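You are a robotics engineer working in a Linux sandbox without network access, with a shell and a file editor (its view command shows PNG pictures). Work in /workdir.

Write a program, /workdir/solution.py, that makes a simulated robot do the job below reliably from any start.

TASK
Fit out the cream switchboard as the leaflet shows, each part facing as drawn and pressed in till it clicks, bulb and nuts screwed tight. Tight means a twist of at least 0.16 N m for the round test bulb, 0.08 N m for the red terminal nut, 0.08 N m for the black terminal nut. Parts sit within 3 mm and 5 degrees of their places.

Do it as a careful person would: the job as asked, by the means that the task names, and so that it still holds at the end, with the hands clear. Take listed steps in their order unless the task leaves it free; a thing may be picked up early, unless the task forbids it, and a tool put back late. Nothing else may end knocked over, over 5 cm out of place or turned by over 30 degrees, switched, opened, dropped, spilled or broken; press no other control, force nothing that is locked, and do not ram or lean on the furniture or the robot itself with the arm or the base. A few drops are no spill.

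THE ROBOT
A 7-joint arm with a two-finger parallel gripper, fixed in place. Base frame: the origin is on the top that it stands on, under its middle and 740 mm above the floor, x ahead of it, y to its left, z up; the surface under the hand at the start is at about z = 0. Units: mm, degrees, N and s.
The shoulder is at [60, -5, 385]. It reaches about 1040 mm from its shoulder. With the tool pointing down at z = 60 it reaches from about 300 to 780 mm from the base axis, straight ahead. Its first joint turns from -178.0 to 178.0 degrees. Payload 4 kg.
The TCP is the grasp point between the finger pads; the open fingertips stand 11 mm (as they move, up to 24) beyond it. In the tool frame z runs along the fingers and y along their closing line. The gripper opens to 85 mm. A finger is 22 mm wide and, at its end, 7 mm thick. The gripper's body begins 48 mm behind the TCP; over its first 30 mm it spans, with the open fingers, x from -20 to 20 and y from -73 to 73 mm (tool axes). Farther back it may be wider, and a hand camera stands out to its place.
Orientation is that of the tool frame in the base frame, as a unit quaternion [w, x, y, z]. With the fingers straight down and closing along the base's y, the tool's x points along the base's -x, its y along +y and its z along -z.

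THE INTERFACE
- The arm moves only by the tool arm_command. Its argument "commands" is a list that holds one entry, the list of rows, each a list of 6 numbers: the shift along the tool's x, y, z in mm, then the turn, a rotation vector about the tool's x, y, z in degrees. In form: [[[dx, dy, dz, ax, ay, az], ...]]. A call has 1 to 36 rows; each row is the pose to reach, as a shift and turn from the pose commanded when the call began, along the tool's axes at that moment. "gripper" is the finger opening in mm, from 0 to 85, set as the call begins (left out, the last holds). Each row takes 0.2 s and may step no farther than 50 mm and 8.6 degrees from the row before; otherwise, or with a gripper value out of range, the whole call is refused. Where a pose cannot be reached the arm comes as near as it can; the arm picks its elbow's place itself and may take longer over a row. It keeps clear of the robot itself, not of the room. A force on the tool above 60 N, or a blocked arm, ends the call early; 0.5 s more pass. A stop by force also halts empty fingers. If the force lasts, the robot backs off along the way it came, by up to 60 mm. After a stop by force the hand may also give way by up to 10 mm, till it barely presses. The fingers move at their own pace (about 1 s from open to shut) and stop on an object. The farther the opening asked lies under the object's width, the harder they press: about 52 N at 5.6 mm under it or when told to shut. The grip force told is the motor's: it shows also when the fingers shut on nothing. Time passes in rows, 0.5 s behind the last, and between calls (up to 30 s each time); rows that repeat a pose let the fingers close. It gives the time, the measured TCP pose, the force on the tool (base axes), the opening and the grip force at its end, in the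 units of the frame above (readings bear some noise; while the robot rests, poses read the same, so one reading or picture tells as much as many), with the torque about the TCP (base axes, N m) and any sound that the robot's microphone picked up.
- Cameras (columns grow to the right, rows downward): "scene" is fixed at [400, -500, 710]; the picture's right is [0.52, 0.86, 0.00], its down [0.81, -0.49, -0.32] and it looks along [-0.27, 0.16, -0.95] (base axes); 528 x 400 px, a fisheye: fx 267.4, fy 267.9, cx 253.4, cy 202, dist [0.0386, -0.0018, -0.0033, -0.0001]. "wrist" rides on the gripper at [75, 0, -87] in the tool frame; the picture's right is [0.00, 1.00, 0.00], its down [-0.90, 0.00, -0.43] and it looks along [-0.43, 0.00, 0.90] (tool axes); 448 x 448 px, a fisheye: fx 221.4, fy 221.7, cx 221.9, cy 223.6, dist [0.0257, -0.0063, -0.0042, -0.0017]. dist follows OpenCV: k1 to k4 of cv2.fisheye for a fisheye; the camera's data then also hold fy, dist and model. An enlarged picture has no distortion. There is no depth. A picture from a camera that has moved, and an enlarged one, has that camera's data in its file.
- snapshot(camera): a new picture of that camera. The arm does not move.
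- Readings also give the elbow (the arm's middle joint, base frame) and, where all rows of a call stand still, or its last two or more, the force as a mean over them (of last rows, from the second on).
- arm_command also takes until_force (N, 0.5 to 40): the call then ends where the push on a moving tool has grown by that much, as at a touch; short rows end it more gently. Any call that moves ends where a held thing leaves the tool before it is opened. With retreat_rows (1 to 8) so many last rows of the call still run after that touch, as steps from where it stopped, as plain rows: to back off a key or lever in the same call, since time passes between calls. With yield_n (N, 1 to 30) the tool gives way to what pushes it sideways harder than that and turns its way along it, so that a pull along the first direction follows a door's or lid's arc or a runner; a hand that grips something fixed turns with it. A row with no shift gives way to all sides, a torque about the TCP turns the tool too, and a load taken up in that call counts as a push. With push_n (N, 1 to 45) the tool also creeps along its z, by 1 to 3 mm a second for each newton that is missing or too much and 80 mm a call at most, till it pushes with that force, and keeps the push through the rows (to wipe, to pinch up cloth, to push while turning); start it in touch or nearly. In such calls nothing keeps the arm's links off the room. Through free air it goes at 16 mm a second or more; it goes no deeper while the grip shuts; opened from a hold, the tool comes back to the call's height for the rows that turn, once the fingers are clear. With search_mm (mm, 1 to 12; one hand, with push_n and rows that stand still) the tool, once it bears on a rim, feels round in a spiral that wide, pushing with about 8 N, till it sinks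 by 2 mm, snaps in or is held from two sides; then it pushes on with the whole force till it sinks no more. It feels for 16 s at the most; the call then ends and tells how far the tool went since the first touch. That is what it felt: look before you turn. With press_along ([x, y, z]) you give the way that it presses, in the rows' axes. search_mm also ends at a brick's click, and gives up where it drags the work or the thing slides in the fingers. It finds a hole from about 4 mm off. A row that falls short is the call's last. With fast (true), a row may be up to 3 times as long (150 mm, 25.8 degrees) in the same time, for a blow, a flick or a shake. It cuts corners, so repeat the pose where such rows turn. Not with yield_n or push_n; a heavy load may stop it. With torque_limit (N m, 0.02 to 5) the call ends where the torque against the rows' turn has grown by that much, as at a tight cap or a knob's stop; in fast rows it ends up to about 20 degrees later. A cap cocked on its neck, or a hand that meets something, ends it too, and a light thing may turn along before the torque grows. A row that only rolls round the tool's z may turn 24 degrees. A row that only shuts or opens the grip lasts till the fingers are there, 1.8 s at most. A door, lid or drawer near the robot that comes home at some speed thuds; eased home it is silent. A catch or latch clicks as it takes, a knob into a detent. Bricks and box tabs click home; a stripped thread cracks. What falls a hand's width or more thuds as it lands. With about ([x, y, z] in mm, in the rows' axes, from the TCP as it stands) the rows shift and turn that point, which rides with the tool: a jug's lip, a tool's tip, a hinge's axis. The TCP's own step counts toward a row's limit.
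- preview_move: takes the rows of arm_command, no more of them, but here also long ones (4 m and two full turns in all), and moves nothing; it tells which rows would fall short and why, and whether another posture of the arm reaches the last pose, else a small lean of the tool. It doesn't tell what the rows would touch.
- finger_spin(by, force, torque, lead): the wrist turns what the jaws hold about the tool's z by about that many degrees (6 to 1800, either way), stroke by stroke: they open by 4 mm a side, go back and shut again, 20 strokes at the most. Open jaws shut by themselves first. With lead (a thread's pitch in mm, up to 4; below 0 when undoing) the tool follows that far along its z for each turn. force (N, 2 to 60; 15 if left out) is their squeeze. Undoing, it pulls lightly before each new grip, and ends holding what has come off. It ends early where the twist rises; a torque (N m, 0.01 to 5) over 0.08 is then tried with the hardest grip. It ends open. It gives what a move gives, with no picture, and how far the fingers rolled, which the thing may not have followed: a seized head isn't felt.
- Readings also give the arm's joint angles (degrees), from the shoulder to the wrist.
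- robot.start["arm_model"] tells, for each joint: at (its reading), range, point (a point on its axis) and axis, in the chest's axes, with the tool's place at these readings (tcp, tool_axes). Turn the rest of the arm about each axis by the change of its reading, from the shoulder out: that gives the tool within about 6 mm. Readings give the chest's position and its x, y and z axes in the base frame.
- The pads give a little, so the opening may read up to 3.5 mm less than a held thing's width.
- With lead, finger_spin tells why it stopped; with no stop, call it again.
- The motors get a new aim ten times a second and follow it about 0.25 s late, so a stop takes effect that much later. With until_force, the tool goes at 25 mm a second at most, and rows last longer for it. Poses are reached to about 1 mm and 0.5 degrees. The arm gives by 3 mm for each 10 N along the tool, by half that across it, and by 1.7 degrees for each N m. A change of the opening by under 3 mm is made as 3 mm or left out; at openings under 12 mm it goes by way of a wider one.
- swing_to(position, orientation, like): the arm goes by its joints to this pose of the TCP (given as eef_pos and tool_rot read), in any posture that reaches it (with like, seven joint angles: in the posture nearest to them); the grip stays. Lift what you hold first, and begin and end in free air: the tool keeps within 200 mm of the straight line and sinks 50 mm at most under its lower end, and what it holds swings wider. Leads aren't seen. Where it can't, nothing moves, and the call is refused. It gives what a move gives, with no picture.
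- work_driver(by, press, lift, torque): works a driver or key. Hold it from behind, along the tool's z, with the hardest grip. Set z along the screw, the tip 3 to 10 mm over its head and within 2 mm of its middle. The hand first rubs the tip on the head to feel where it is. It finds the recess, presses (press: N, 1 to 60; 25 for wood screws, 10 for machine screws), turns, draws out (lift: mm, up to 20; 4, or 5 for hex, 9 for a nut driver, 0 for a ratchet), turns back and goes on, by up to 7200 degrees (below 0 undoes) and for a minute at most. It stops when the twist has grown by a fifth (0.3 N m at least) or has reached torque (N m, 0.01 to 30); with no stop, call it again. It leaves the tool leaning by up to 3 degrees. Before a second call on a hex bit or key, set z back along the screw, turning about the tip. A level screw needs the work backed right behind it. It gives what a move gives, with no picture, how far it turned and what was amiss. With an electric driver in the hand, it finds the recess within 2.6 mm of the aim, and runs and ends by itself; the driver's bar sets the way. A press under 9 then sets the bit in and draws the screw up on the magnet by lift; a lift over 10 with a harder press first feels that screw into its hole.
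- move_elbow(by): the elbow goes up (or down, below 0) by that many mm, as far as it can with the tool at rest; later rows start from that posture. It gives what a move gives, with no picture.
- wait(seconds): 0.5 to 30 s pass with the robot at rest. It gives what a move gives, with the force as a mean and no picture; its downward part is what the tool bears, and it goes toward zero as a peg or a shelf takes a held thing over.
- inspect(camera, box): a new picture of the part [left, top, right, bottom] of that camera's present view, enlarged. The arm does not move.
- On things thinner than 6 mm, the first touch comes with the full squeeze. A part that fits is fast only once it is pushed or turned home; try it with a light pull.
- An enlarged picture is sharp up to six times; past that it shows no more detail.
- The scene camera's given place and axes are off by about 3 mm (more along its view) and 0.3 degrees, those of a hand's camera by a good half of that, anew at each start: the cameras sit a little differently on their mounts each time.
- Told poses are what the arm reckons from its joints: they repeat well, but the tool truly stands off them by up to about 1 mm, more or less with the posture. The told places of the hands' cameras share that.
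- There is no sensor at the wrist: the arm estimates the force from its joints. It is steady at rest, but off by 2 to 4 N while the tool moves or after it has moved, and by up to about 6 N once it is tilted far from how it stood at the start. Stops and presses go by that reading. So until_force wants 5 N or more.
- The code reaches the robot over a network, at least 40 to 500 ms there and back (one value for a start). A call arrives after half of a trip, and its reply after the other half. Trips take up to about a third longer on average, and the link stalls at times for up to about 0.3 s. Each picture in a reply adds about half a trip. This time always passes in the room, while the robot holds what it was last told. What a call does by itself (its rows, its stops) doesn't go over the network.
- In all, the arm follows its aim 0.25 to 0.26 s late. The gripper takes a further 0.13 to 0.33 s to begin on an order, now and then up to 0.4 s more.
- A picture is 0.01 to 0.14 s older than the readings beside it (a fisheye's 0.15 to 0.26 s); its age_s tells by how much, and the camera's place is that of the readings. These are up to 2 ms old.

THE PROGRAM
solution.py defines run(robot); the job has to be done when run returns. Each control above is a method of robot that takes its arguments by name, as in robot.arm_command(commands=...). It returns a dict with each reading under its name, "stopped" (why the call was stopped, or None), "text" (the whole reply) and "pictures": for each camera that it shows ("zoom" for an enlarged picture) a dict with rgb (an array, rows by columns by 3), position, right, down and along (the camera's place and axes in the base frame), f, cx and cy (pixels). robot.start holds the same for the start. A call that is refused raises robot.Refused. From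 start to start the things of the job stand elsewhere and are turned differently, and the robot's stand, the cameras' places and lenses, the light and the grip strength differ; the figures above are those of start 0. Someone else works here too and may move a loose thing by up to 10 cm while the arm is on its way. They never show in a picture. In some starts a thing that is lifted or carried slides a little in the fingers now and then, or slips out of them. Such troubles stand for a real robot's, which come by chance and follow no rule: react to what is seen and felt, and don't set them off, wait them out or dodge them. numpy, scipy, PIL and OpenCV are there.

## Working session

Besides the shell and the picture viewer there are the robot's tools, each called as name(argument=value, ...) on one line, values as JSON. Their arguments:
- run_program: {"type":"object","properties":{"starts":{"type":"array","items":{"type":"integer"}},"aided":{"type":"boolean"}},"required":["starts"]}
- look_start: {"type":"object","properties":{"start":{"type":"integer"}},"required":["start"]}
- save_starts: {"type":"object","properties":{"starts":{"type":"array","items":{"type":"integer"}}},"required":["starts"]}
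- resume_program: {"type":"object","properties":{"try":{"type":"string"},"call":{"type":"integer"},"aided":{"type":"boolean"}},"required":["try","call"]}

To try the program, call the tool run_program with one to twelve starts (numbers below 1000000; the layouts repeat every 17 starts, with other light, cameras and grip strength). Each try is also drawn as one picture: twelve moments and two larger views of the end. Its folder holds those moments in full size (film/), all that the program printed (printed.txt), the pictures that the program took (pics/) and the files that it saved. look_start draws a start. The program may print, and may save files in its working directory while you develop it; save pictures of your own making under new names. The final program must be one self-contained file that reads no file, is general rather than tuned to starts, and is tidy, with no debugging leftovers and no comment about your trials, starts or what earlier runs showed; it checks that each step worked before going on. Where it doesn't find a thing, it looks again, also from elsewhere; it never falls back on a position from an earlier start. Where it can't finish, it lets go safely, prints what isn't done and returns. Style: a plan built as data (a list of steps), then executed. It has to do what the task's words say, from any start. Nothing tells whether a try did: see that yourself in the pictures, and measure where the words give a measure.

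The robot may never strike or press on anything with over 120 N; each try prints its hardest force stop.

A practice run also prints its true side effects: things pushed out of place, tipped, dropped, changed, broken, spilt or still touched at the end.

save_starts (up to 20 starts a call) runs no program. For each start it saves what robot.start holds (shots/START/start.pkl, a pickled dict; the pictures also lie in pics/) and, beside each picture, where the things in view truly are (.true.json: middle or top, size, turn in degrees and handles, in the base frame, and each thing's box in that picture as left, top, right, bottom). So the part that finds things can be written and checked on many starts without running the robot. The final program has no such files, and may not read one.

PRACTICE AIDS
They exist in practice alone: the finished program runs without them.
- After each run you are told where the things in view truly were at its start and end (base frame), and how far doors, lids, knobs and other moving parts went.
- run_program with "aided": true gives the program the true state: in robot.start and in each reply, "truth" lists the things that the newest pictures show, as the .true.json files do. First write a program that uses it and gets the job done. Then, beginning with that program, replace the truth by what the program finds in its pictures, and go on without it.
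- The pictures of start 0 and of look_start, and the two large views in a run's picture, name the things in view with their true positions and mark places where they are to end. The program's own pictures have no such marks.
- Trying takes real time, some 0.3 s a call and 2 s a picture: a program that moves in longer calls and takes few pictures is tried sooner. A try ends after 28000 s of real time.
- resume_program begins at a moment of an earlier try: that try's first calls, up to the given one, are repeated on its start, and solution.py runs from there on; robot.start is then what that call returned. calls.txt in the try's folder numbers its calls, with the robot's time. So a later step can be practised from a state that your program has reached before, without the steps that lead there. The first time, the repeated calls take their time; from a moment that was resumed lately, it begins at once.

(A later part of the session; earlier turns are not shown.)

```bash
cd /workdir; ls; ls src dev; wc -l src/*; cat src/a_geom.py src/b_models.py
```

```text
dev
pics
runs
shots
solution.py
src
start0
tmp
dev:
board0.pkl
bundle.py
chk.py
common.py
crop.py
dbg.py
e1.py
e2.py
e3.py
e4.py
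e5.py
e6.py
e7.py
e8.py
ed.py
env.py
f1.py
fit2.py
fitboard.py
fitdims.py
fitparts.py
hand.py
inh.py
k.py
leaf.py
lg.sh
lib0.py
loc.py
log.py
mk.sh
mont.py
mosaic.py
odd.py
orth.py
ov.py
r1.py
rec.py
rerec.py
stats.py
stats2.py
sv.py
t1.py
t2.py
t3.py
t4.py
t5.py
t_common.py
tri.py
truthworld.py
walls.py
x_explore.py

src:
a_geom.py
b_models.py
c_vision.py
d_plan.py
e_arm.py
f_bench.py
g_job.py
  161 src/a_geom.py
  245 src/b_models.py
  340 src/c_vision.py
  296 src/d_plan.py
  116 src/e_arm.py
  236 src/f_bench.py
  336 src/g_job.py
 1730 total
"""Fit out the cream switchboard as its leaflet shows.

The parts are known as sets of convex solids.  They are found and measured by fitting these models to enlarged
pictures of the hand camera; grasps and arm paths are planned against what was seen.  Units: mm, degrees, N, s.
Board frame and part frames: x to the right and y to the far side as on the leaflet, z up, origin in the seating face.
"""
import functools
import itertools
from dataclasses import dataclass, replace

import cv2
import numpy as np
from scipy.spatial import ConvexHull
from scipy.spatial.transform import Rotation

# ---------------------------------------------------------------------------------------------------------------------
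# Poses, solids and cameras
# ---------------------------------------------------------------------------------------------------------------------

X, Y, Z = np.eye(3)


def unit(v):
    return v / np.maximum(np.linalg.norm(v, axis=-1, keepdims=True), 1e-12)


def shift(x=0.0, y=0.0, z=0.0):
    pose = np.eye(4)
    pose[:3, 3] = x, y, z
    return pose


def turn(axis, degrees=1.0):
    pose = np.eye(4)
    pose[:3, :3] = Rotation.from_rotvec(np.asarray(axis, float) * degrees, degrees=True).as_matrix()
    return pose


def frame(x, y, z, origin):
    pose = np.eye(4)
    pose[:3] = np.column_stack([x, y, z, origin])
    return pose


def inverse(pose):
    back = np.swapaxes(pose, -1, -2).copy()
    back[..., 3, :3] = 0
    back[..., :3, 3] = -np.einsum("...ji,...j->...i", pose[..., :3, :3], pose[..., :3, 3])
    return back


def apply(pose, points):
    """The points under one pose or under a stack of poses."""
    points = np.asarray(points, float)
    origin = pose[..., :3, 3]
    return points @ np.swapaxes(pose[..., :3, :3], -1, -2) + (origin[..., None, :] if points.ndim > 1 else origin)


def rotvec(pose):
    return Rotation.from_matrix(pose[:3, :3]).as_rotvec(degrees=True)


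def heading(pose):
    return np.degrees(np.arctan2(pose[1, 0], pose[0, 0]))


def angle(a, b):
    return np.degrees(np.arccos(np.clip(unit(a) @ unit(b), -1, 1)))


def moved(pose, twist, pivot):
    """The pose shifted by twist[:3] and turned by twist[3:] about the pivot."""
    return shift(*(pivot + twist[:3])) @ turn(twist[3:]) @ shift(*-pivot) @ pose


class Solid:
    """The convex hull of some points, grown by a bevel radius."""

    def __init__(self, paint, points, bevel=0.0):
        self.paint, self.points, self.bevel = paint, np.asarray(points, float), bevel
        planes = ConvexHull(self.points).equations
        self.planes = planes[np.unique(planes.round(4), axis=0, return_index=True)[1]] - [0, 0, 0, bevel]
        self.low, self.high = self.points.min(0) - bevel, self.points.max(0) + bevel

    def placed(self, pose):
        return Solid(self.paint, apply(pose, self.points), self.bevel)

    def entry(self, eye, rays):
        """For each ray from the eye: the multiple of it at which it enters (inf if never)."""
        entry = np.full(len(rays), np.inf)
        middle = (self.low + self.high) / 2 - eye
        near = middle @ middle - (unit(rays) @ middle) ** 2 < np.sum((self.high - self.low) ** 2) / 4
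        slope = rays[near] @ self.planes[:, :3].T
        reach = -(self.planes[:, :3] @ eye + self.planes[:, 3]) / np.where(np.abs(slope) < 1e-12, 1e-12, slope)
        enter = np.where(slope < 0, reach, 0).max(1)
        leave = np.where(slope >= 0, reach, np.inf).min(1)
        entry[near] = np.where(enter < leave, enter, np.inf)
        return entry


def block(paint, width, length, z0, z1, bevel=0.0, at=(0, 0)):
    half = np.array([width, length, z1 - z0]) / 2 - bevel
    corners = np.array(list(itertools.product((-1, 1), repeat=3))) * half
    return Solid(paint, corners + [*at, (z0 + z1) / 2], bevel)


def lathe(paint, profile, at=(0, 0), sides=24):
    """A round solid from (diameter, height) pairs."""
    around = np.linspace(0, 2 * np.pi, sides, endpoint=False)
    grow = 1 / (1 + np.cos(np.pi / sides))
    return Solid(paint, [[at[0] + grow * d * np.cos(a), at[1] + grow * d * np.sin(a), z] for d, z in profile for a in around])


def rod(paint, diameter, z0, z1, at=(0, 0)):
    return lathe(paint, [(diameter, z0), (diameter, z1)], at)


def cast(solids, eye, rays, skipped=-1):
    """For each ray: where it first meets a solid but its skipped one (as a multiple of it), and which (-1 for none)."""
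    entries = np.array([solid.entry(eye, rays) for solid in solids] + [np.full(len(rays), np.inf)])
    entries[skipped, np.arange(len(rays))] = np.inf
    first = entries.min(0)
    return first, np.where(np.isfinite(first), entries.argmin(0), -1)


class View:
    """An enlarged picture: a pinhole camera whose pose has the axes right, down and along."""

    def __init__(self, picture, pose):
        self.pose, self.f, self.centre = pose, picture["f"], np.array([picture["cx"], picture["cy"]])
        self.rgb = np.asarray(picture["rgb"], np.float32)
        self.smooth = cv2.GaussianBlur(self.rgb, (0, 0), 0.8)
        self.size = np.array(self.rgb.shape[1::-1])

    @property
    def eye(self):
        return self.pose[:3, 3]

    def project(self, points):
        local = (points - self.eye) @ self.pose[:3, :3]
        return self.centre + self.f * local[..., :2] / np.maximum(local[..., 2:], 1e-3)

    def rays(self, pixels):
        flat = (pixels - self.centre) / self.f
        return np.concatenate([flat, np.ones_like(flat[..., :1])], -1) @ self.pose[:3, :3].T

    def shows(self, pixels, margin=2):
        return np.all((pixels >= margin) & (pixels <= self.size - 1 - margin), -1)

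    def scale(self, point):
        """Pixels per mm at the point."""
        return self.f / max((point - self.eye) @ self.pose[:3, 2], 1.0)


def sample(image, pixels):
    """Bilinear values of the image at an array of (column, row) pairs."""
    flat = pixels.reshape(-1, 2).astype(np.float32)
    padded = np.zeros((-(-max(len(flat), 1) // 1024) * 1024, 2), np.float32)
    padded[:len(flat)] = flat
    values = cv2.remap(image, padded.reshape(-1, 1024, 2), None, cv2.INTER_LINEAR, borderMode=cv2.BORDER_REPLICATE)
    return values.reshape((-1,) + image.shape[2:])[:len(flat)].reshape(pixels.shape[:-1] + image.shape[2:])


# ---------------------------------------------------------------------------------------------------------------------
# The things of the job
# ---------------------------------------------------------------------------------------------------------------------

def peg(paint, width, length, depth=14.0):
    """The chamfered body under a part's plate."""
    levels = ((0, 0), (0, 2 - depth), (1.3, -depth))
    return Solid(paint, [[sx * (width / 2 - inset), sy * (length / 2 - inset), z]
                         for inset, z in levels for sx in (-1, 1) for sy in (-1, 1)])


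def screws(z, places):
    return [lathe("steel", [(4.4, z), (2.5, z + 0.6)], at, 12) for at in places]


def cap(diameter, middle, top, lowest=0.0):
    """The profile of an ellipsoid from the latitude `lowest` up."""
    latitudes = np.radians(np.linspace(lowest, 84, 8))
    return list(zip(diameter * np.cos(latitudes), middle + (top - middle) * np.sin(latitudes)))


def rocker(paint, width, length, mark, mark_width):
    tilted = shift(z=15.6) @ turn(X, 7)
    return [block(paint, width, length, -7, 0, 1.2).placed(tilted),
            block(mark, mark_width, 6, 0, 0.1, at=(0, 8.4)).placed(tilted)]


def module(paint, width):
    """Plate, body and screws of a part of the front row."""
    return [block(paint, width, 54, 0, 11, 2), peg("grey", width - 6, 44), *screws(11, [(0, -21.8), (0, 21.8)])]


def socket(paint):
    holes = [rod("hole", d, 16, 16.05, at) for d, at in zip((7.8, 5.8, 5.8), PINS)]
    return [block(paint, 50, 50, 0, 16), peg("grey", 42, 42), *holes, *screws(16, [(-19, 12), (19, 12)])]


def terminal(paint):
    return [block(paint, 20, 20, 0, 10, 2), peg("grey", 14, 14), rod("brass", 5.4, 10, 22)]


def nut(paint):
    return [lathe(paint, [(18.3, 3.9), (18.3, 18.3)], sides=12).placed(turn(Z, 15)), rod(paint, 16.5, 18.3, 19.6),
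            rod("brass", 14.8, 0, 3.9), rod("hole", 5, -0.05, 0)]


@dataclass
class Grip:
    """Two opposite faces for the pads: `axes` has the closing line as y; `patch` samples the faces, as (x, z)."""
    axes: np.ndarray
    width: float
    patch: np.ndarray


def lattice(low, high, pitch):
    lines = [np.linspace(a, b, int(np.ceil((b - a) / pitch)) + 1) for a, b in zip(low, high)]
    return np.stack(np.meshgrid(*lines, indexing="ij"), -1).reshape(-1, len(lines))


def flat_grips(plate):
    width, length, height = plate.high - plate.low
    inset = plate.bevel
    return [Grip(turn(Z, spin), across, lattice((inset - along / 2, inset), (along / 2 - inset, height - inset), 1.0))
            for spin, across, along in ((0, length, width), (90, width, length))]


def round_grips(diameter, z0, z1, spins=(0,)):
    return [Grip(turn(Z, spin), diameter, lattice((-1, z0), (1, z1), 1.0)) for spin in spins]


@dataclass(eq=False)
class Kind:
    """A sort of thing.

    It looks the same after a turn by 360 / `folds` degrees and meets the mouth of its seat `entry` mm above home.
    Fingertips `press_gap` apart bear on firm places of its top.  One with a `pitch` screws on, up to `torque`.
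    """
    name: str
    solids: list
    folds: int = 1
    grips: list = None
    entry: float = 14.0
    press_gap: float = 0.0
    pitch: float = 0.0
    torque: float = 0.0
    lean: float = 0.0
    rests: list = None

    def __post_init__(self):
        self.grips = self.grips or flat_grips(self.solids[0])
        self.spins = np.array([turn(Z, 360 * k / self.folds) for k in range(self.folds)])
        self.corners = np.concatenate([(solid.points + solid.bevel * way) for solid in self.solids
                                       for way in (np.vstack([np.eye(3), -np.eye(3)]) if solid.bevel else [0])])
        self.middle = (self.corners.min(0) + self.corners.max(0)) / 2
        self.radius = np.linalg.norm(self.corners - self.middle, axis=1).max()
        ups = []
        for way in [Z, -Z] + [apply(turn(np.cross(side, Z), self.lean), side) for side in (X, -X, Y, -Y)]:
            if all(np.abs(apply(self.spins, way) - up).max(1).min() > 0.01 for up in ups):
                ups.append(way)
        self.rests = self.rests or [self.resting(up) for up in ups]

    def resting(self, up):
        """Its pose on a level top, with the direction `up` upward and its middle over the origin."""
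        side = unit(np.cross(up, Z)) if abs(up[2]) < 0.999 else X
        rest = inverse(frame(side, np.cross(up, side), up, self.middle))
        return shift(z=-apply(rest, self.corners)[:, 2].min()) @ rest


PINS = ((0, 12.5), (-9.5, -9.5), (9.5, -9.5))
ROUND = 12

REGULATOR = Kind("fan regulator", [block("silver", 50, 50, 0, 12, 2), peg("grey", 42, 42), rod("steel", 6, 12, 23),
                                   block("blue", 26, 5, 12, 12.1, at=(0, -20))], press_gap=24)
BLACK_SOCKET = Kind("black socket", socket("black"), press_gap=30)
WHITE_SOCKET = Kind("white socket", socket("white"), press_gap=30)
HOLDER = Kind("bulb holder", [block("brown", 50, 50, 0, 9, 2), peg("grey", 42, 42), rod("hole", 29, 29.5, 29.55),
                              lathe("brown", [(38, 9), (38, 28.5), (36, 29.5)]),
                              *screws(9, itertools.product((-19, 19), repeat=2))], 4, press_gap=25)
BLACK_TERMINAL = Kind("black terminal", terminal("black"), 4, press_gap=9)
RED_TERMINAL = Kind("red terminal", terminal("red"), 4, press_gap=9)
PIANO = Kind("piano switch", module("white", 23) + rocker("white", 14.6, 28.3, "red", 11), press_gap=35)
PILOT = Kind("pilot lamp", module("black", 23) + [lathe("orange", [(14, 11)] + cap(14, 12.5, 19))], 2, press_gap=24)
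FUSE_BASE = Kind("fuse base", [block("white", 30, 58, 0, 14), peg("white", 24, 44), block("shade", 15.2, 37.2, 14, 14.05),
                               *screws(14, [(0, -24.4), (0, 24.4)])], 2, press_gap=38)
MAIN = Kind("main switch", module("black", 36) + rocker("red", 28, 30.5, "white", 24), press_gap=37)
NIGHT_LAMP = Kind("night lamp", [block("white", 40, 44, 0, 18, 4), lathe("green", [(31.5, 18)] + cap(32.3, 22.8, 36)),
                                 block("black", 18, 3.2, 18, 18.5, at=(0, -18.4)),
                                 *[lathe("brass", [(d, 0), (d, -13), (d - 2, -14)], at, 12) for d, at in zip((7, 4.6, 4.6), PINS)]])
BULB = Kind("test bulb", [lathe("white", [(26.2, 3.6)] + cap(45.2, 30.5, 53.2, -24)), rod("white", 26.2, 0, 3.6),
                          lathe("steel", [(26, 0), (26, -15.4), (17.2, -18.8)])],
            ROUND, round_grips(45, 28.5, 32.5), entry=14.3, pitch=3.6, torque=0.35, lean=12)
BLACK_NUT = Kind("black nut", nut("black"), ROUND, round_grips(18, 5, 17.5), entry=12, pitch=1.0, torque=0.2)
RED_NUT = Kind("red nut", nut("red"), ROUND, round_grips(18, 5, 17.5), entry=12, pitch=1.0, torque=0.2)
KNOB = Kind("regulator knob", [lathe("blue", [(23.6, 0), (24.8, 15.3), (21.7, 17.7)]), rod("hole", 6.5, -0.05, 0),
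                               block("white", 1.8, 9, 17.7, 17.8, at=(0, 6))],
            grips=round_grips(24.5, 1, 15.5, range(0, 180, 30)), entry=11)
CARRIER = Kind("fuse carrier", [block("white", 20, 46, 0, 17, 3), peg("brass", 14, 36, 10), block("blue", 10, 22, 17, 17.1)],
               2, entry=10, press_gap=16)


@dataclass(eq=False)
class Step:
    """One part of the leaflet: where its seat is on the board, and the size of its cut-out if it goes into one."""
    kind: Kind
    x: float
    y: float
    z: float = 0.0
    cutout: tuple = None


# The leaflet's pictures 2, 3 and 4 in turn.  Within a picture the tall bulb comes last, so that the hand can turn the nuts.
PLAN = [
    [Step(REGULATOR, 122, 40, cutout=(43.2, 43.2)),
     Step(BLACK_SOCKET, 58, 40, cutout=(43.2, 43.2)),
     Step(WHITE_SOCKET, -6, 40, cutout=(43.2, 43.2)),
     Step(HOLDER, -72, 40, cutout=(43.2, 43.2)),
     Step(BLACK_TERMINAL, -135, 16, cutout=(15.2, 15.2)),
     Step(RED_TERMINAL, -135, 66, cutout=(15.2, 15.2))],
    [Step(PIANO, 127, -54, cutout=(18.2, 45.2)),
     Step(PIANO, 89, -54, cutout=(18.2, 45.2)),
     Step(PIANO, 51, -54, cutout=(18.2, 45.2)),
     Step(PIANO, 13, -54, cutout=(18.2, 45.2)),
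     Step(PILOT, -27, -54, cutout=(18.2, 45.2)),
     Step(FUSE_BASE, -71, -54, cutout=(25.2, 45.2)),
     Step(MAIN, -122, -54, cutout=(31.2, 45.2))],
    [Step(KNOB, 122, 40, 12),
     Step(CARRIER, -71, -54, 14),
     Step(NIGHT_LAMP, -6, 40, 16),
     Step(BLACK_NUT, -135, 16, 10),
     Step(RED_NUT, -135, 66, 10),
     Step(BULB, -72, 40, 34.3)],
]
STEPS = [step for picture in PLAN for step in picture]
KINDS = list(dict.fromkeys(step.kind for step in STEPS))

BOARD_TOP = 45.0
RACK_TOP = 22.5
BULB_POCKET = shift(-75, 0, RACK_TOP + 4.7)
BOARD = Kind("switchboard", [block("cream", 320, 190, 0, BOARD_TOP), block("steel", 366, 22, 0, 5),
                             *[block("hole", *step.cutout, BOARD_TOP, BOARD_TOP + 0.05, at=(step.x, step.y))
                               for step in STEPS if step.cutout]], rests=[np.eye(4)])
RACK = Kind("rack", [block("wood", 220, 55, 0, RACK_TOP), rod("hole", 27.5, RACK_TOP, RACK_TOP + 0.05, (-75, 0)),
                     *[block("hole", width, length, RACK_TOP, RACK_TOP + 0.05, at=(x, 0))
                       for x, width, length in ((-20, 15.2, 15.2), (25, 15.2, 15.2), (80, 27.2, 28))]], rests=[np.eye(4)])
LEAFLET = Kind("leaflet", [block("white", 420, 302, -2, 0, at=(0, 151)).placed(turn(X, 60.3))], rests=[np.eye(4)])
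LEAFLET_STAND = [Solid("stand", [[x, y, z] for x in (-212, 212) for y, z in ((-8, 0), (-8, 10), (146, 268), (158, 268), (200, 0))])]
ROBOT = [block("robot", 206, 350, 0, 101, at=(18, 45)), rod("robot", 218, 0, 73), rod("robot", 104, 0, 430, (60, 0)),
         rod("robot", 90, 0, 125, (-52, 170)), rod("robot", 46, 0, 900, (-52, 170))]
TABLE = [block("table", 4000, 4000, -100, 0)]
WALLS = [block("wall", 4000, 400, -100, 2000, at=(0, 660)), *[block("wall", 400, 4000, -100, 2000, at=(x, 0)) for x in (-940, 1000)]]


@dataclass(eq=False)
class Thing:
    """Solids at a pose; `doubt` is by how much it may stand out beyond them, `merit` how surely it was recognised."""
    solids: list
    pose: np.ndarray
    doubt: float = 0.0
    kind: Kind = None
    merit: float = 0.0

    @property
    def middle(self):
        return np.mean(self.bounds(), 0)

    @property
    def corners(self):
        return apply(self.pose, self.kind.corners)

    def bulk(self):
        return [solid for solid in self.solids if (solid.high - solid.low).min() > 1]

    def bounds(self):
        low, high = np.min([s.low for s in self.solids], 0), np.max([s.high for s in self.solids], 0)
        middle, half = apply(self.pose, (low + high) / 2), np.abs(self.pose[:3, :3]) @ (high - low) / 2 + self.doubt
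        return middle - half, middle + half


def finger_tip(gap):
    """How far the fingertips stand beyond the TCP."""
    return np.sqrt(57.5 ** 2 - (gap / 2 - 5.7) ** 2) - 33


def prism(half_width, outline):
    return Solid("hand", [[x, y, z] for x in (-half_width, half_width) for y, z in outline])


def finger_solids(gap):
    """Pad, claw, inner link and outer links of both fingers, in the tool frame."""
    y, z = gap / 2, finger_tip(gap)
    knee = apply(turn(Z, 0.54 * (85 - gap) - 6.8), 31.7 * X)[:2] + (30.6, -83.5)
    finger = [prism(11, [(y, z), (y + 7, z), (y + 7, z - 38), (y, z - 38)]),
              prism(7.5, [(y + 7, z - 6), (y + 11.5, z - 6), (y + 13.8, z - 12), (y + 14.5, z - 42), (y + 7, z - 42)]),
              prism(14.5, [(y + 1, z - 38), (y + 13, z - 38), (y + 30, z - 45), (y + 31, z - 55), (y + 1, z - 50)]),
              prism(19, [(y + 1, z - 59), (y + 13, z - 55), (20, -82), (7, -80)]),
              prism(14.5, [(y + 20, z - 50), (y + 31, z - 48), knee + (7, 1), knee + (2, -7), (30, -90)])]
    return finger + [solid.placed(turn(Z, 180)) for solid in finger]


PALM = [prism(12, [(-21, -47), (21, -47), (-42, -82), (42, -82), (-42, -101), (42, -101)]),
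        rod("hand", 78, -215, -100), rod("hand", 100, -355, -215), block("hand", 28, 40, -121, -83, at=(-44, 0))]
CAMERA_MOUNT = [block("hand", 27, 27, -26, 1).placed(shift(75, 0, -87) @ turn(Y, -25.5)),
                block("hand", 40, 12, -127, -103, at=(55, 0)), block("hand", 55, 92, -174, -134, at=(62, 0))]
```

```bash
cd /workdir; cat src/c_vision.py
```

```text
# ---------------------------------------------------------------------------------------------------------------------
# Seeing
# ---------------------------------------------------------------------------------------------------------------------

# Paints against the table's: log brightness and its spread, log(red / green), log(blue / yellow), spread of these.
PAINTS = {
    "table": (-0.12, 0.3, 0.0, 0.0, 0.025), "cream": (0.58, 0.3, 0.15, -0.3, 0.04), "wood": (0.28, 0.35, 0.32, -0.57, 0.06),
    "white": (0.7, 0.25, 0.12, -0.17, 0.04), "silver": (0.53, 0.2, 0.09, -0.1, 0.03), "shade": (0.3, 0.3, 0.12, -0.16, 0.04),
    "grey": (-0.1, 0.3, 0.13, -0.17, 0.035), "black": (-0.4, 0.42, 0.1, -0.1, 0.035), "hole": (-1.4, 0.6, 0.16, -0.24, 0.12),
    "steel": (0.25, 0.5, 0.09, -0.12, 0.06), "brown": (-0.45, 0.4, 0.33, -0.33, 0.06), "brass": (-0.1, 0.55, 0.36, -0.95, 0.09),
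    "red": (-0.15, 0.4, 0.95, -0.58, 0.08), "orange": (-0.1, 0.4, 0.68, -1.2, 0.09), "blue": (0.03, 0.3, -0.27, 0.58, 0.07),
    "green": (-0.2, 0.4, -0.6, -0.3, 0.1),
}
CHANNEL = {paint: k for k, paint in enumerate(PAINTS)}
TINTS = np.array([[1 / 3, 1 / 3, 1 / 3], [1, -1, 0], [-0.5, -0.5, 1]])
EDGE_CONTRAST = 6.0
EDGE_WORTH = 6.0
ON_TOP = (10, 10, 0.01, 0.01, 0.01, 20)


def trace(things, eye, rays):
    """For each ray from the eye: the multiple of it at which it meets a thing (inf if never), and the paint there."""
    first, paints = np.full(len(rays), np.inf), np.full(len(rays), "", "U8")
    ways = unit(rays)
    for thing in things:
        low, high = thing.bounds()
        middle = (low + high) / 2 - eye
        near = np.flatnonzero(middle @ middle - (ways @ middle) ** 2 < np.sum((high - low) ** 2) / 4)
        if len(near):
            depth, which = cast(thing.solids, apply(inverse(thing.pose), eye), rays[near] @ thing.pose[:3, :3])
            nearer = depth < first[near]
            first[near[nearer]] = depth[nearer]
            paints[near[nearer]] = np.array([solid.paint for solid in thing.solids])[which[nearer]]
    return first, paints


def outline(thing, view, others=(), spacing=5.0):
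    """Points on the visible outlines of a thing's solids, with their pixels and the outward normals in the picture."""
    eye = apply(inverse(thing.pose), view.eye)
    points, outward, normals, owners = [], [], [], []
    for k, solid in enumerate(thing.solids):
        pixels = view.project(apply(thing.pose, solid.points))
        ring = cv2.convexHull(pixels.astype(np.float32), returnPoints=False)[:, 0]
        sides = pixels[np.roll(ring, -1)] - pixels[ring]
        lengths = np.minimum(np.linalg.norm(sides, axis=1), 3000) + 1e-6
        at = np.arange(spacing / 2, lengths.sum(), spacing)
        side = np.minimum(np.searchsorted(np.cumsum(lengths), at), len(ring) - 1)
        share = 1 - (np.cumsum(lengths)[side] - at) / lengths[side]
        a, b = solid.points[ring[side]], solid.points[np.roll(ring, -1)[side]]
        out = unit(np.cross(b - a, a - eye))
        out *= np.sign(np.sum(out * (a - solid.points.mean(0)), 1))[:, None]
        points.append(a + share[:, None] * (b - a) + solid.bevel * out)
        outward.append(out)
        normals.append(unit(sides[side][:, ::-1] * (1, -1)))
        owners.append(np.full(len(at), k))
    keep = view.shows(view.project(apply(thing.pose, np.concatenate(points))), 6)
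    points, outward, normals, owners = (np.concatenate(rows)[keep] for rows in (points, outward, normals, owners))
    depth, behind = cast(thing.solids, eye, points + 0.3 * outward - eye, owners)
    paints = np.array([solid.paint for solid in thing.solids] + [""])
    keep = ((depth - 1) * np.linalg.norm(points - eye, axis=1) > -1.0) & (paints[behind] != paints[owners])
    points = apply(thing.pose, points)
    for side in (-1.5, 1.5):
        beside = points + side * outward @ thing.pose[:3, :3].T - view.eye
        keep &= (trace(others, view.eye, beside)[0] - 1) * np.linalg.norm(beside, axis=1) > -3
    return points[keep], view.project(points[keep]), normals[keep]


def nearest_edges(view, pixels, normals, reach):
    """For each pixel: how far along its normal the likeliest edge lies (px), and how clear that edge is (0 to 1)."""
    steps = np.arange(-reach - 1.5, reach + 1.6, 0.5)
    along = normals[:, ::-1] * (1, -1)
    profile = np.mean([sample(view.smooth, (pixels + k * along)[:, None] + steps[:, None] * normals[:, None])
                       for k in (-2, 0, 2)], 0)
    slope, steps = np.linalg.norm(profile[:, 4:] - profile[:, :-4], axis=2), steps[2:-2]
    before, middle, after = slope[:, :-2], slope[:, 1:-1], slope[:, 2:]
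    clearness = np.where((middle >= before) & (middle > after), middle ** 2 / (middle ** 2 + EDGE_CONTRAST ** 2), 0)
    best = np.argmax(clearness * middle ** 0.5 * np.exp(-1.4 * (steps[1:-1] / reach) ** 2), 1)
    pick = np.arange(len(pixels)), best
    vertex = 0.25 * (before - after)[pick] / np.minimum((before - 2 * middle + after)[pick], -1e-6)
    return steps[1:-1][best] + np.clip(vertex, -0.5, 0.5), clearness[pick]


def edge_equations(thing, view, others, reach, pivot):
    """Weighted linear equations for a twist of the thing about the pivot, and one of the camera in its own axes."""
    points, pixels, normals = outline(thing, view, others)
    reach = np.clip(reach * view.scale(pivot), 2.5, 30)
    offsets, clearness = nearest_edges(view, pixels, normals, reach)
    local = apply(inverse(view.pose), points)
    pull = np.column_stack([normals, -np.sum(normals * local[:, :2], 1) / local[:, 2]]) * view.f / local[:, 2:]
    push = pull @ view.pose[:3, :3].T
    rows = np.hstack([push, np.radians(np.cross(points - pivot, push)), -pull, -np.radians(np.cross(local, pull))])
    return rows, offsets, clearness, np.full(len(rows), reach / 3)


def solve(equations, doubts, prior):
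    """The robust solution of stacked edge equations for unknowns that are expected at `prior`, give or take `doubts`."""
    rows, offsets, clearness, spread = (np.concatenate(parts) for parts in zip(*equations))
    answer = np.zeros(len(doubts))
    for narrowing in (2, 1.4, 1, 0.7, 0.7, 0.7):
        weights = clearness / (1 + ((offsets - rows @ answer) / (narrowing * spread)) ** 2) ** 2 / (3 * spread) ** 2
        answer = np.linalg.solve(rows.T * weights @ rows + np.diag(doubts ** -2.0), rows.T @ (weights * offsets) + prior / doubts ** 2)
    return answer


def refine(thing, sights, doubts, axes=np.eye(4), reaches=(3, 1.5, 0.8)):
    """The thing moved so that its outlines lie on the edges in the sights (views, each with what may hide it).

    `doubts` are those of its shift and turn along the given axes; `reaches` are how far (mm) edges are sought.
    """
    pivot = thing.middle
    basis = np.kron(np.eye(2), axes[:3, :3])
    start, twist = thing.pose, np.zeros(6)
    for reach in reaches:
        equations = [edge_equations(thing, view, others, reach, pivot + basis[:3, :3] @ twist[:3]) for view, others in sights]
        twist += solve([(rows[:, :6] @ basis, *rest) for rows, *rest in equations], np.asarray(doubts, float), -twist)
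        thing = replace(thing, pose=moved(start, basis @ twist, pivot))
    return thing


def likeness(colours, paint):
    """The log likelihood of colours for a paint; sheen and shade move a colour mostly toward grey or away from it."""
    light, light_spread, *tint, spread = PAINTS[paint]
    strength = np.array(tint) - PAINTS["black"][2:4]
    long_spread = spread + 0.25 * np.linalg.norm(strength) * (paint != "table")
    way = unit(strength + 1e-6)
    lighter, off = (colours[..., 0] - light) / light_spread, colours[..., 1:] - tint
    square = (np.maximum(lighter, -lighter / 2) ** 2
              + (off @ way / long_spread) ** 2 + (off @ (-way[1], way[0]) / spread) ** 2)
    return -3.5 * np.log1p(square / 4) - 0.5 * np.log(light_spread * long_spread * spread)


class Patch:
    """A square of a plane as a view shows it: for each cell the odds of each paint against the bare top behind it."""

    def __init__(self, view, others, plane, half, cell):
        self.view, self.others, self.centre, self.cell = view, others, plane[:3, 3], cell
        steps = cell * np.arange(-round(half / cell), round(half / cell) + 1)
        self.points = apply(plane, np.stack([*np.meshgrid(steps, steps, indexing="ij"), np.zeros((len(steps),) * 2)], -1))
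        self.rays = self.points.reshape(-1, 3) - view.eye
        pixels = view.project(self.points)
        depth, behind = (layer.reshape(pixels.shape[:2]) for layer in trace(others, view.eye, self.rays))
        self.ground = view.eye + np.minimum(depth, 100)[..., None] * (self.points - view.eye)
        tops = {paint: (behind == paint) & (self.ground[..., 2] > height - 1) & (depth > 0.995)
                for paint, height in (("table", 0), ("cream", BOARD_TOP), ("wood", RACK_TOP))}
        self.open = view.shows(pixels) & np.any(list(tops.values()), 0)
        self.open = cv2.erode(self.open.astype(np.uint8), np.ones((int(2 / cell) * 2 + 1,) * 2)) > 0
        self.rgb = sample(cv2.GaussianBlur(view.rgb, (0, 0), max(0.4 * cell * view.scale(self.centre), 1.0)), pixels)
        colours = np.log(self.rgb + 6) @ TINTS.T
        own = sum(tops[paint][..., None] * np.array(PAINTS[paint])[[0, 2, 3]] for paint in ("cream", "wood"))
        colours -= self.table_colour(colours - own)
        likes = np.array([likeness(colours, paint) for paint in PAINTS])
        bare = sum(top * likes[CHANNEL[paint]] for paint, top in tops.items())
        self.odds = np.tanh((likes - np.maximum(bare, likes.max(0) - 4.5)) / 3) * self.open

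    def table_colour(self, colours):
        """The colour of the bluish table in each cell's light."""
        plain = self.open & (colours[..., 2] - colours[..., 1] > 0.07)
        if plain.sum() < 20:
            return np.array([4.5, -0.11, 0.1])
        usual = np.median(colours[plain], 0)
        alike = self.open * np.exp(-0.5 * np.sum(((colours - usual) / (0.5, 0.045, 0.06)) ** 2, -1))
        sums = cv2.GaussianBlur(np.dstack([alike[..., None] * (colours - usual), alike]), (0, 0), 20 / self.cell)
        return usual + sums[..., :3] / (sums[..., 3:] + 0.03) * (0.5, 1, 1)

    def layers(self):
        """What a cell is worth to a stencil: one layer for each paint, then one for each of four edge directions."""
        slopes = np.stack([cv2.Sobel(self.rgb, cv2.CV_32F, 1 - k, k) / 4 for k in (1, 0)], -1)
        edges = []
        for turned in np.radians([0, 45, 90, 135]):
            across, along = (np.sum((slopes @ (np.cos(a), np.sin(a))) ** 2, -1) for a in (turned, turned + np.pi / 2))
            clear = across / (across + 2 * along + (1.5 * EDGE_CONTRAST) ** 2)
            edges.append((0.5 * clear + 0.5 * cv2.dilate(clear, np.ones((3, 3))) - 0.4) * self.open)
        return np.concatenate([self.odds * self.cell, np.array(edges) * EDGE_WORTH]).astype(np.float32)

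    def slide(self, stencil, pose, reach):
        """On a level patch: the best score of the stencil within `reach` of the pose, and the shift that gives it."""
        points = apply(pose, stencil.points)
        rise = (points[:, 2:] - self.centre[2]) / (self.view.eye[2] - points[:, 2:])
        span = round(reach / self.cell)
        cells = np.round((points + (points - self.view.eye) * rise - self.centre)[:, :2] / self.cell).astype(int)
        layers = np.concatenate([stencil.paints, len(PAINTS) + np.round((stencil.normals + heading(pose)) / 45).astype(int) % 4])
        windows = np.lib.stride_tricks.sliding_window_view(self.layers, (2 * span + 1,) * 2, axis=(1, 2))
        scores = windows[(layers, *np.clip(cells + len(self.points) // 2 - span, 0, windows.shape[1] - 1).T)].sum(0)
        way = np.subtract(np.divmod(scores.argmax(), 2 * span + 1), span) * self.cell / (1 + rise.mean())
        return scores.max() * self.cell, shift(*way)


class Stencil:
    """A thing as a view sees it along some rays: points with their paints, then outline points with their normals."""

    def __init__(self, thing, view, rays, spacing):
        depth, paints = trace([thing], view.eye, rays)
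        hit = np.isfinite(depth)
        rim, pixels, normals = outline(thing, view, spacing=spacing * view.scale(thing.pose[:3, 3]))
        flat = view.rays(pixels + normals * 0.1)
        flat = flat / flat[:, 2:] - (rim - view.eye) / (rim - view.eye)[:, 2:]
        self.points = np.concatenate([view.eye + depth[hit, None] * rays[hit], rim])
        self.paints = np.array([CHANNEL[paint] for paint in paints[hit]], int)
        self.normals = np.degrees(np.arctan2(flat[:, 1], flat[:, 0]))


@functools.lru_cache(None)
def stencils(kind, cell):
    """The stencils of a kind's rests as seen from straight above."""
    above = View({"f": 4000.0, "cx": 300.0, "cy": 300.0, "rgb": np.zeros((601, 601, 3))}, shift(z=4000) @ turn(X, 180))
    steps = cell * (np.ceil(kind.radius / cell) + 0.5)
    rays = np.insert(lattice((-steps, -steps), (steps, steps), cell + 1e-6), 2, 0, axis=1) - above.eye
    return [Stencil(Thing(kind.solids, rest), above, rays, cell) for rest in kind.rests]


def search(patch, kinds, reach, count):
    """The likeliest things of these kinds that rest on a level patch within `reach` of its middle."""
    found = []
    for kind in kinds:
        for rest, stencil in zip(kind.rests, stencils(kind, patch.cell)):
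            period = 360 / (kind.folds if abs(rest[2, 2]) > 0.999 else 1)
            yaws = np.linspace(0, period, int(period / min(np.degrees(2.5 * patch.cell / kind.radius), 15)), endpoint=False)
            poses = [shift(*patch.centre) @ turn(Z, yaw) for yaw in yaws]
            scores, shifts = zip(*[patch.slide(stencil, pose, min(reach, 0.75 * kind.radius + 3)) for pose in poses])
            peaks = np.flatnonzero((scores >= np.roll(scores, 1)) & (scores >= np.roll(scores, -1)))
            found += [(scores[k], Thing(kind.solids, shifts[k] @ poses[k] @ rest, kind=kind))
                      for k in sorted(peaks, key=lambda k: -scores[k])[:4]]
    ranked = [thing for _, thing in sorted(found, key=lambda pair: -pair[0])]
    roomy = (thing for thing in ranked if clearance(balls(thing.corners, 0), patch.others) > -3 * patch.cell)
    return list(itertools.islice(roomy, count)) or ranked[:count]


def edge_support(thing, view, others):
    """The length of the thing's visible outlines (mm), and the share of it on which the picture has an edge."""
    scale = view.scale(thing.pose[:3, 3])
    _, pixels, normals = outline(thing, view, others, 3.0)
    slack = max(0.6 * scale, 1.2)
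    offsets, clearness = nearest_edges(view, pixels, normals, 2 * slack)
    return 3.0 * len(pixels) / scale, np.sum(clearness / (1 + (offsets / slack) ** 4)) / max(len(pixels), 1)


@dataclass
class Match:
    """How well a thing explains a patch, in all and on average by its paints and its edges.

    `shown` is the share of it that is in sight, `spill` the share of its surroundings that is not bare.
    """
    thing: Thing
    total: float
    paint: float
    edges: float
    shown: float
    spill: float

    @property
    def good(self):
        return self.shown > 0.45 and self.edges > 0.5 and self.spill < 0.3 and self.thing.merit > 0.8


def judge(patch, thing):
    depth, paints = trace([thing], patch.view.eye, patch.rays)
    hit = np.flatnonzero(np.isfinite(depth) & patch.open.ravel())
    odds = patch.odds.reshape(len(PAINTS), -1)[[CHANNEL[paint] for paint in paints[hit]], hit]
    length, support = edge_support(thing, patch.view, patch.others)
    total = odds.sum() * patch.cell ** 2 + EDGE_WORTH * length * (support - 0.45)
    paint = odds.sum() / max(len(hit), 1)
    distance = cv2.distanceTransform(np.isinf(depth).reshape(patch.open.shape).astype(np.uint8), cv2.DIST_L2, 3) * patch.cell
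    ring = patch.open & (distance > 2.5) & (distance < 6 + patch.cell)
    spill = np.sum(patch.odds.max(0)[ring] > 0.7) / max(ring.sum(), 1)
    shown = len(hit) / max(np.isfinite(depth).sum(), 1)
    return Match(replace(thing, merit=paint + support - spill), total, paint, support, shown, spill)


def best_match(patch, things):
    """The thing that explains a level patch best, once each is slid into place and laid on the edges."""
    matches = []
    for thing in things:
        way = patch.slide(Stencil(thing, patch.view, patch.rays, patch.cell), np.eye(4), 6 * patch.cell)[1]
        thing = replace(thing, pose=way @ thing.pose)
        matches.append(judge(patch, refine(thing, [(patch.view, patch.others)], ON_TOP, reaches=patch.cell * np.array([2, 1.3, 0.8]))))
    return max(matches, key=lambda match: match.total * (1 if match.good else 0.5))


def recognise(view, others, spot, kinds):
    """The part that best explains what rests near the spot."""
    rough = search(Patch(view, others, shift(*spot), 76, 2.0), kinds, 26, 12)
    patch = Patch(view, others, shift(*spot), 70, 1.0)
    first = best_match(patch, rough).thing
    patch = Patch(view, others, shift(*first.middle[:2], spot[2]), first.kind.radius + 24, 1.0)
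    return best_match(patch, [first] + search(patch, [first.kind], 8, 10))


def look_alikes(part):
    """The part as it is thought to lie, and turned about its own axis in the ways that are easily taken for that."""
    kind = part.kind
    upright = abs(part.pose[2, 2]) > 0.9
    count = (24 if len(kind.grips) > 2 else 4) if upright else 2
    return [replace(part, pose=part.pose @ turn(Z, yaw)) for yaw in np.arange(0, 360 / kind.folds, 360 / count)]


def confirm(part, view, others, doubts):
    """The best match for a part that is expected within some mm of its pose."""
    toward = unit(view.eye - part.middle)
    side = unit(np.cross(toward, view.pose[:3, 1]))
    plane = frame(side, np.cross(toward, side), toward, part.middle + part.kind.radius * toward)
    patch = Patch(view, others, plane, part.kind.radius + 12, 0.6)

    def best_of(things, reaches):
        return max((judge(patch, refine(thing, [(view, others)], doubts, reaches=reaches)) for thing in things),
                   key=lambda match: match.total)

    nudged = [replace(part, pose=shift(*way) @ part.pose) for way in lattice((-4, -4), (4, 4), 4)]
    return best_of(look_alikes(best_of(nudged, (4, 2, 1, 0.6)).thing), (2, 1, 0.6))


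def measure_in_hand(part, tool, view, others):
    """The held part laid on its edges, and the share of them found.

    It can only have slid along the pads, and it is taken to have done so only if that explains the picture clearly better.
    """
    def fit(x, z, tilt, doubt):
        start = replace(part, pose=moved(part.pose, np.kron(np.eye(2), tool[:3, :3]) @ (x, 0, z, 0, tilt, 0), part.middle))
        doubts = (doubt, 0.4, doubt, 0.5, 2 * doubt, 3 if part.kind is KNOB else 0.5)
        fitted = refine(start, [(view, others)], doubts, tool, (3.5, 2, 1, 0.6) if doubt > 1 else (1.5, 1, 0.6))
        slid = np.linalg.norm(fitted.corners - part.corners, axis=1).mean()
        support = edge_support(fitted, view, others)[1]
        return support - 0.03 * min(slid, 3) - 0.003 * slid, support, fitted

    found = [fit(0, 0, 0, 0.3), fit(0, 0, 0, 4)]
    if max(entry[0] for entry in found) < 0.8:
        found += [fit(*slide, 4) for slide in itertools.product((0, -5, 5), (0, -5, 5), (0, -10, 10))]
    return max(found, key=lambda entry: entry[0])[:0:-1]


def measure_in_seat(part, view, others):
    """How far a part stands above the pose at which it is home, and the share of its edges found there."""
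    found = []
    for rise in np.arange(0, part.kind.entry, 3.0):
        start = replace(part, pose=shift(z=rise) @ part.pose)
        fitted = refine(start, [(view, others)], (0.4, 0.4, 3, 1, 1, 1), reaches=(1.5, 1, 0.6))
        found.append((edge_support(fitted, view, others)[1], (fitted.pose - part.pose)[2, 3]))
    return max(found)[::-1]
```

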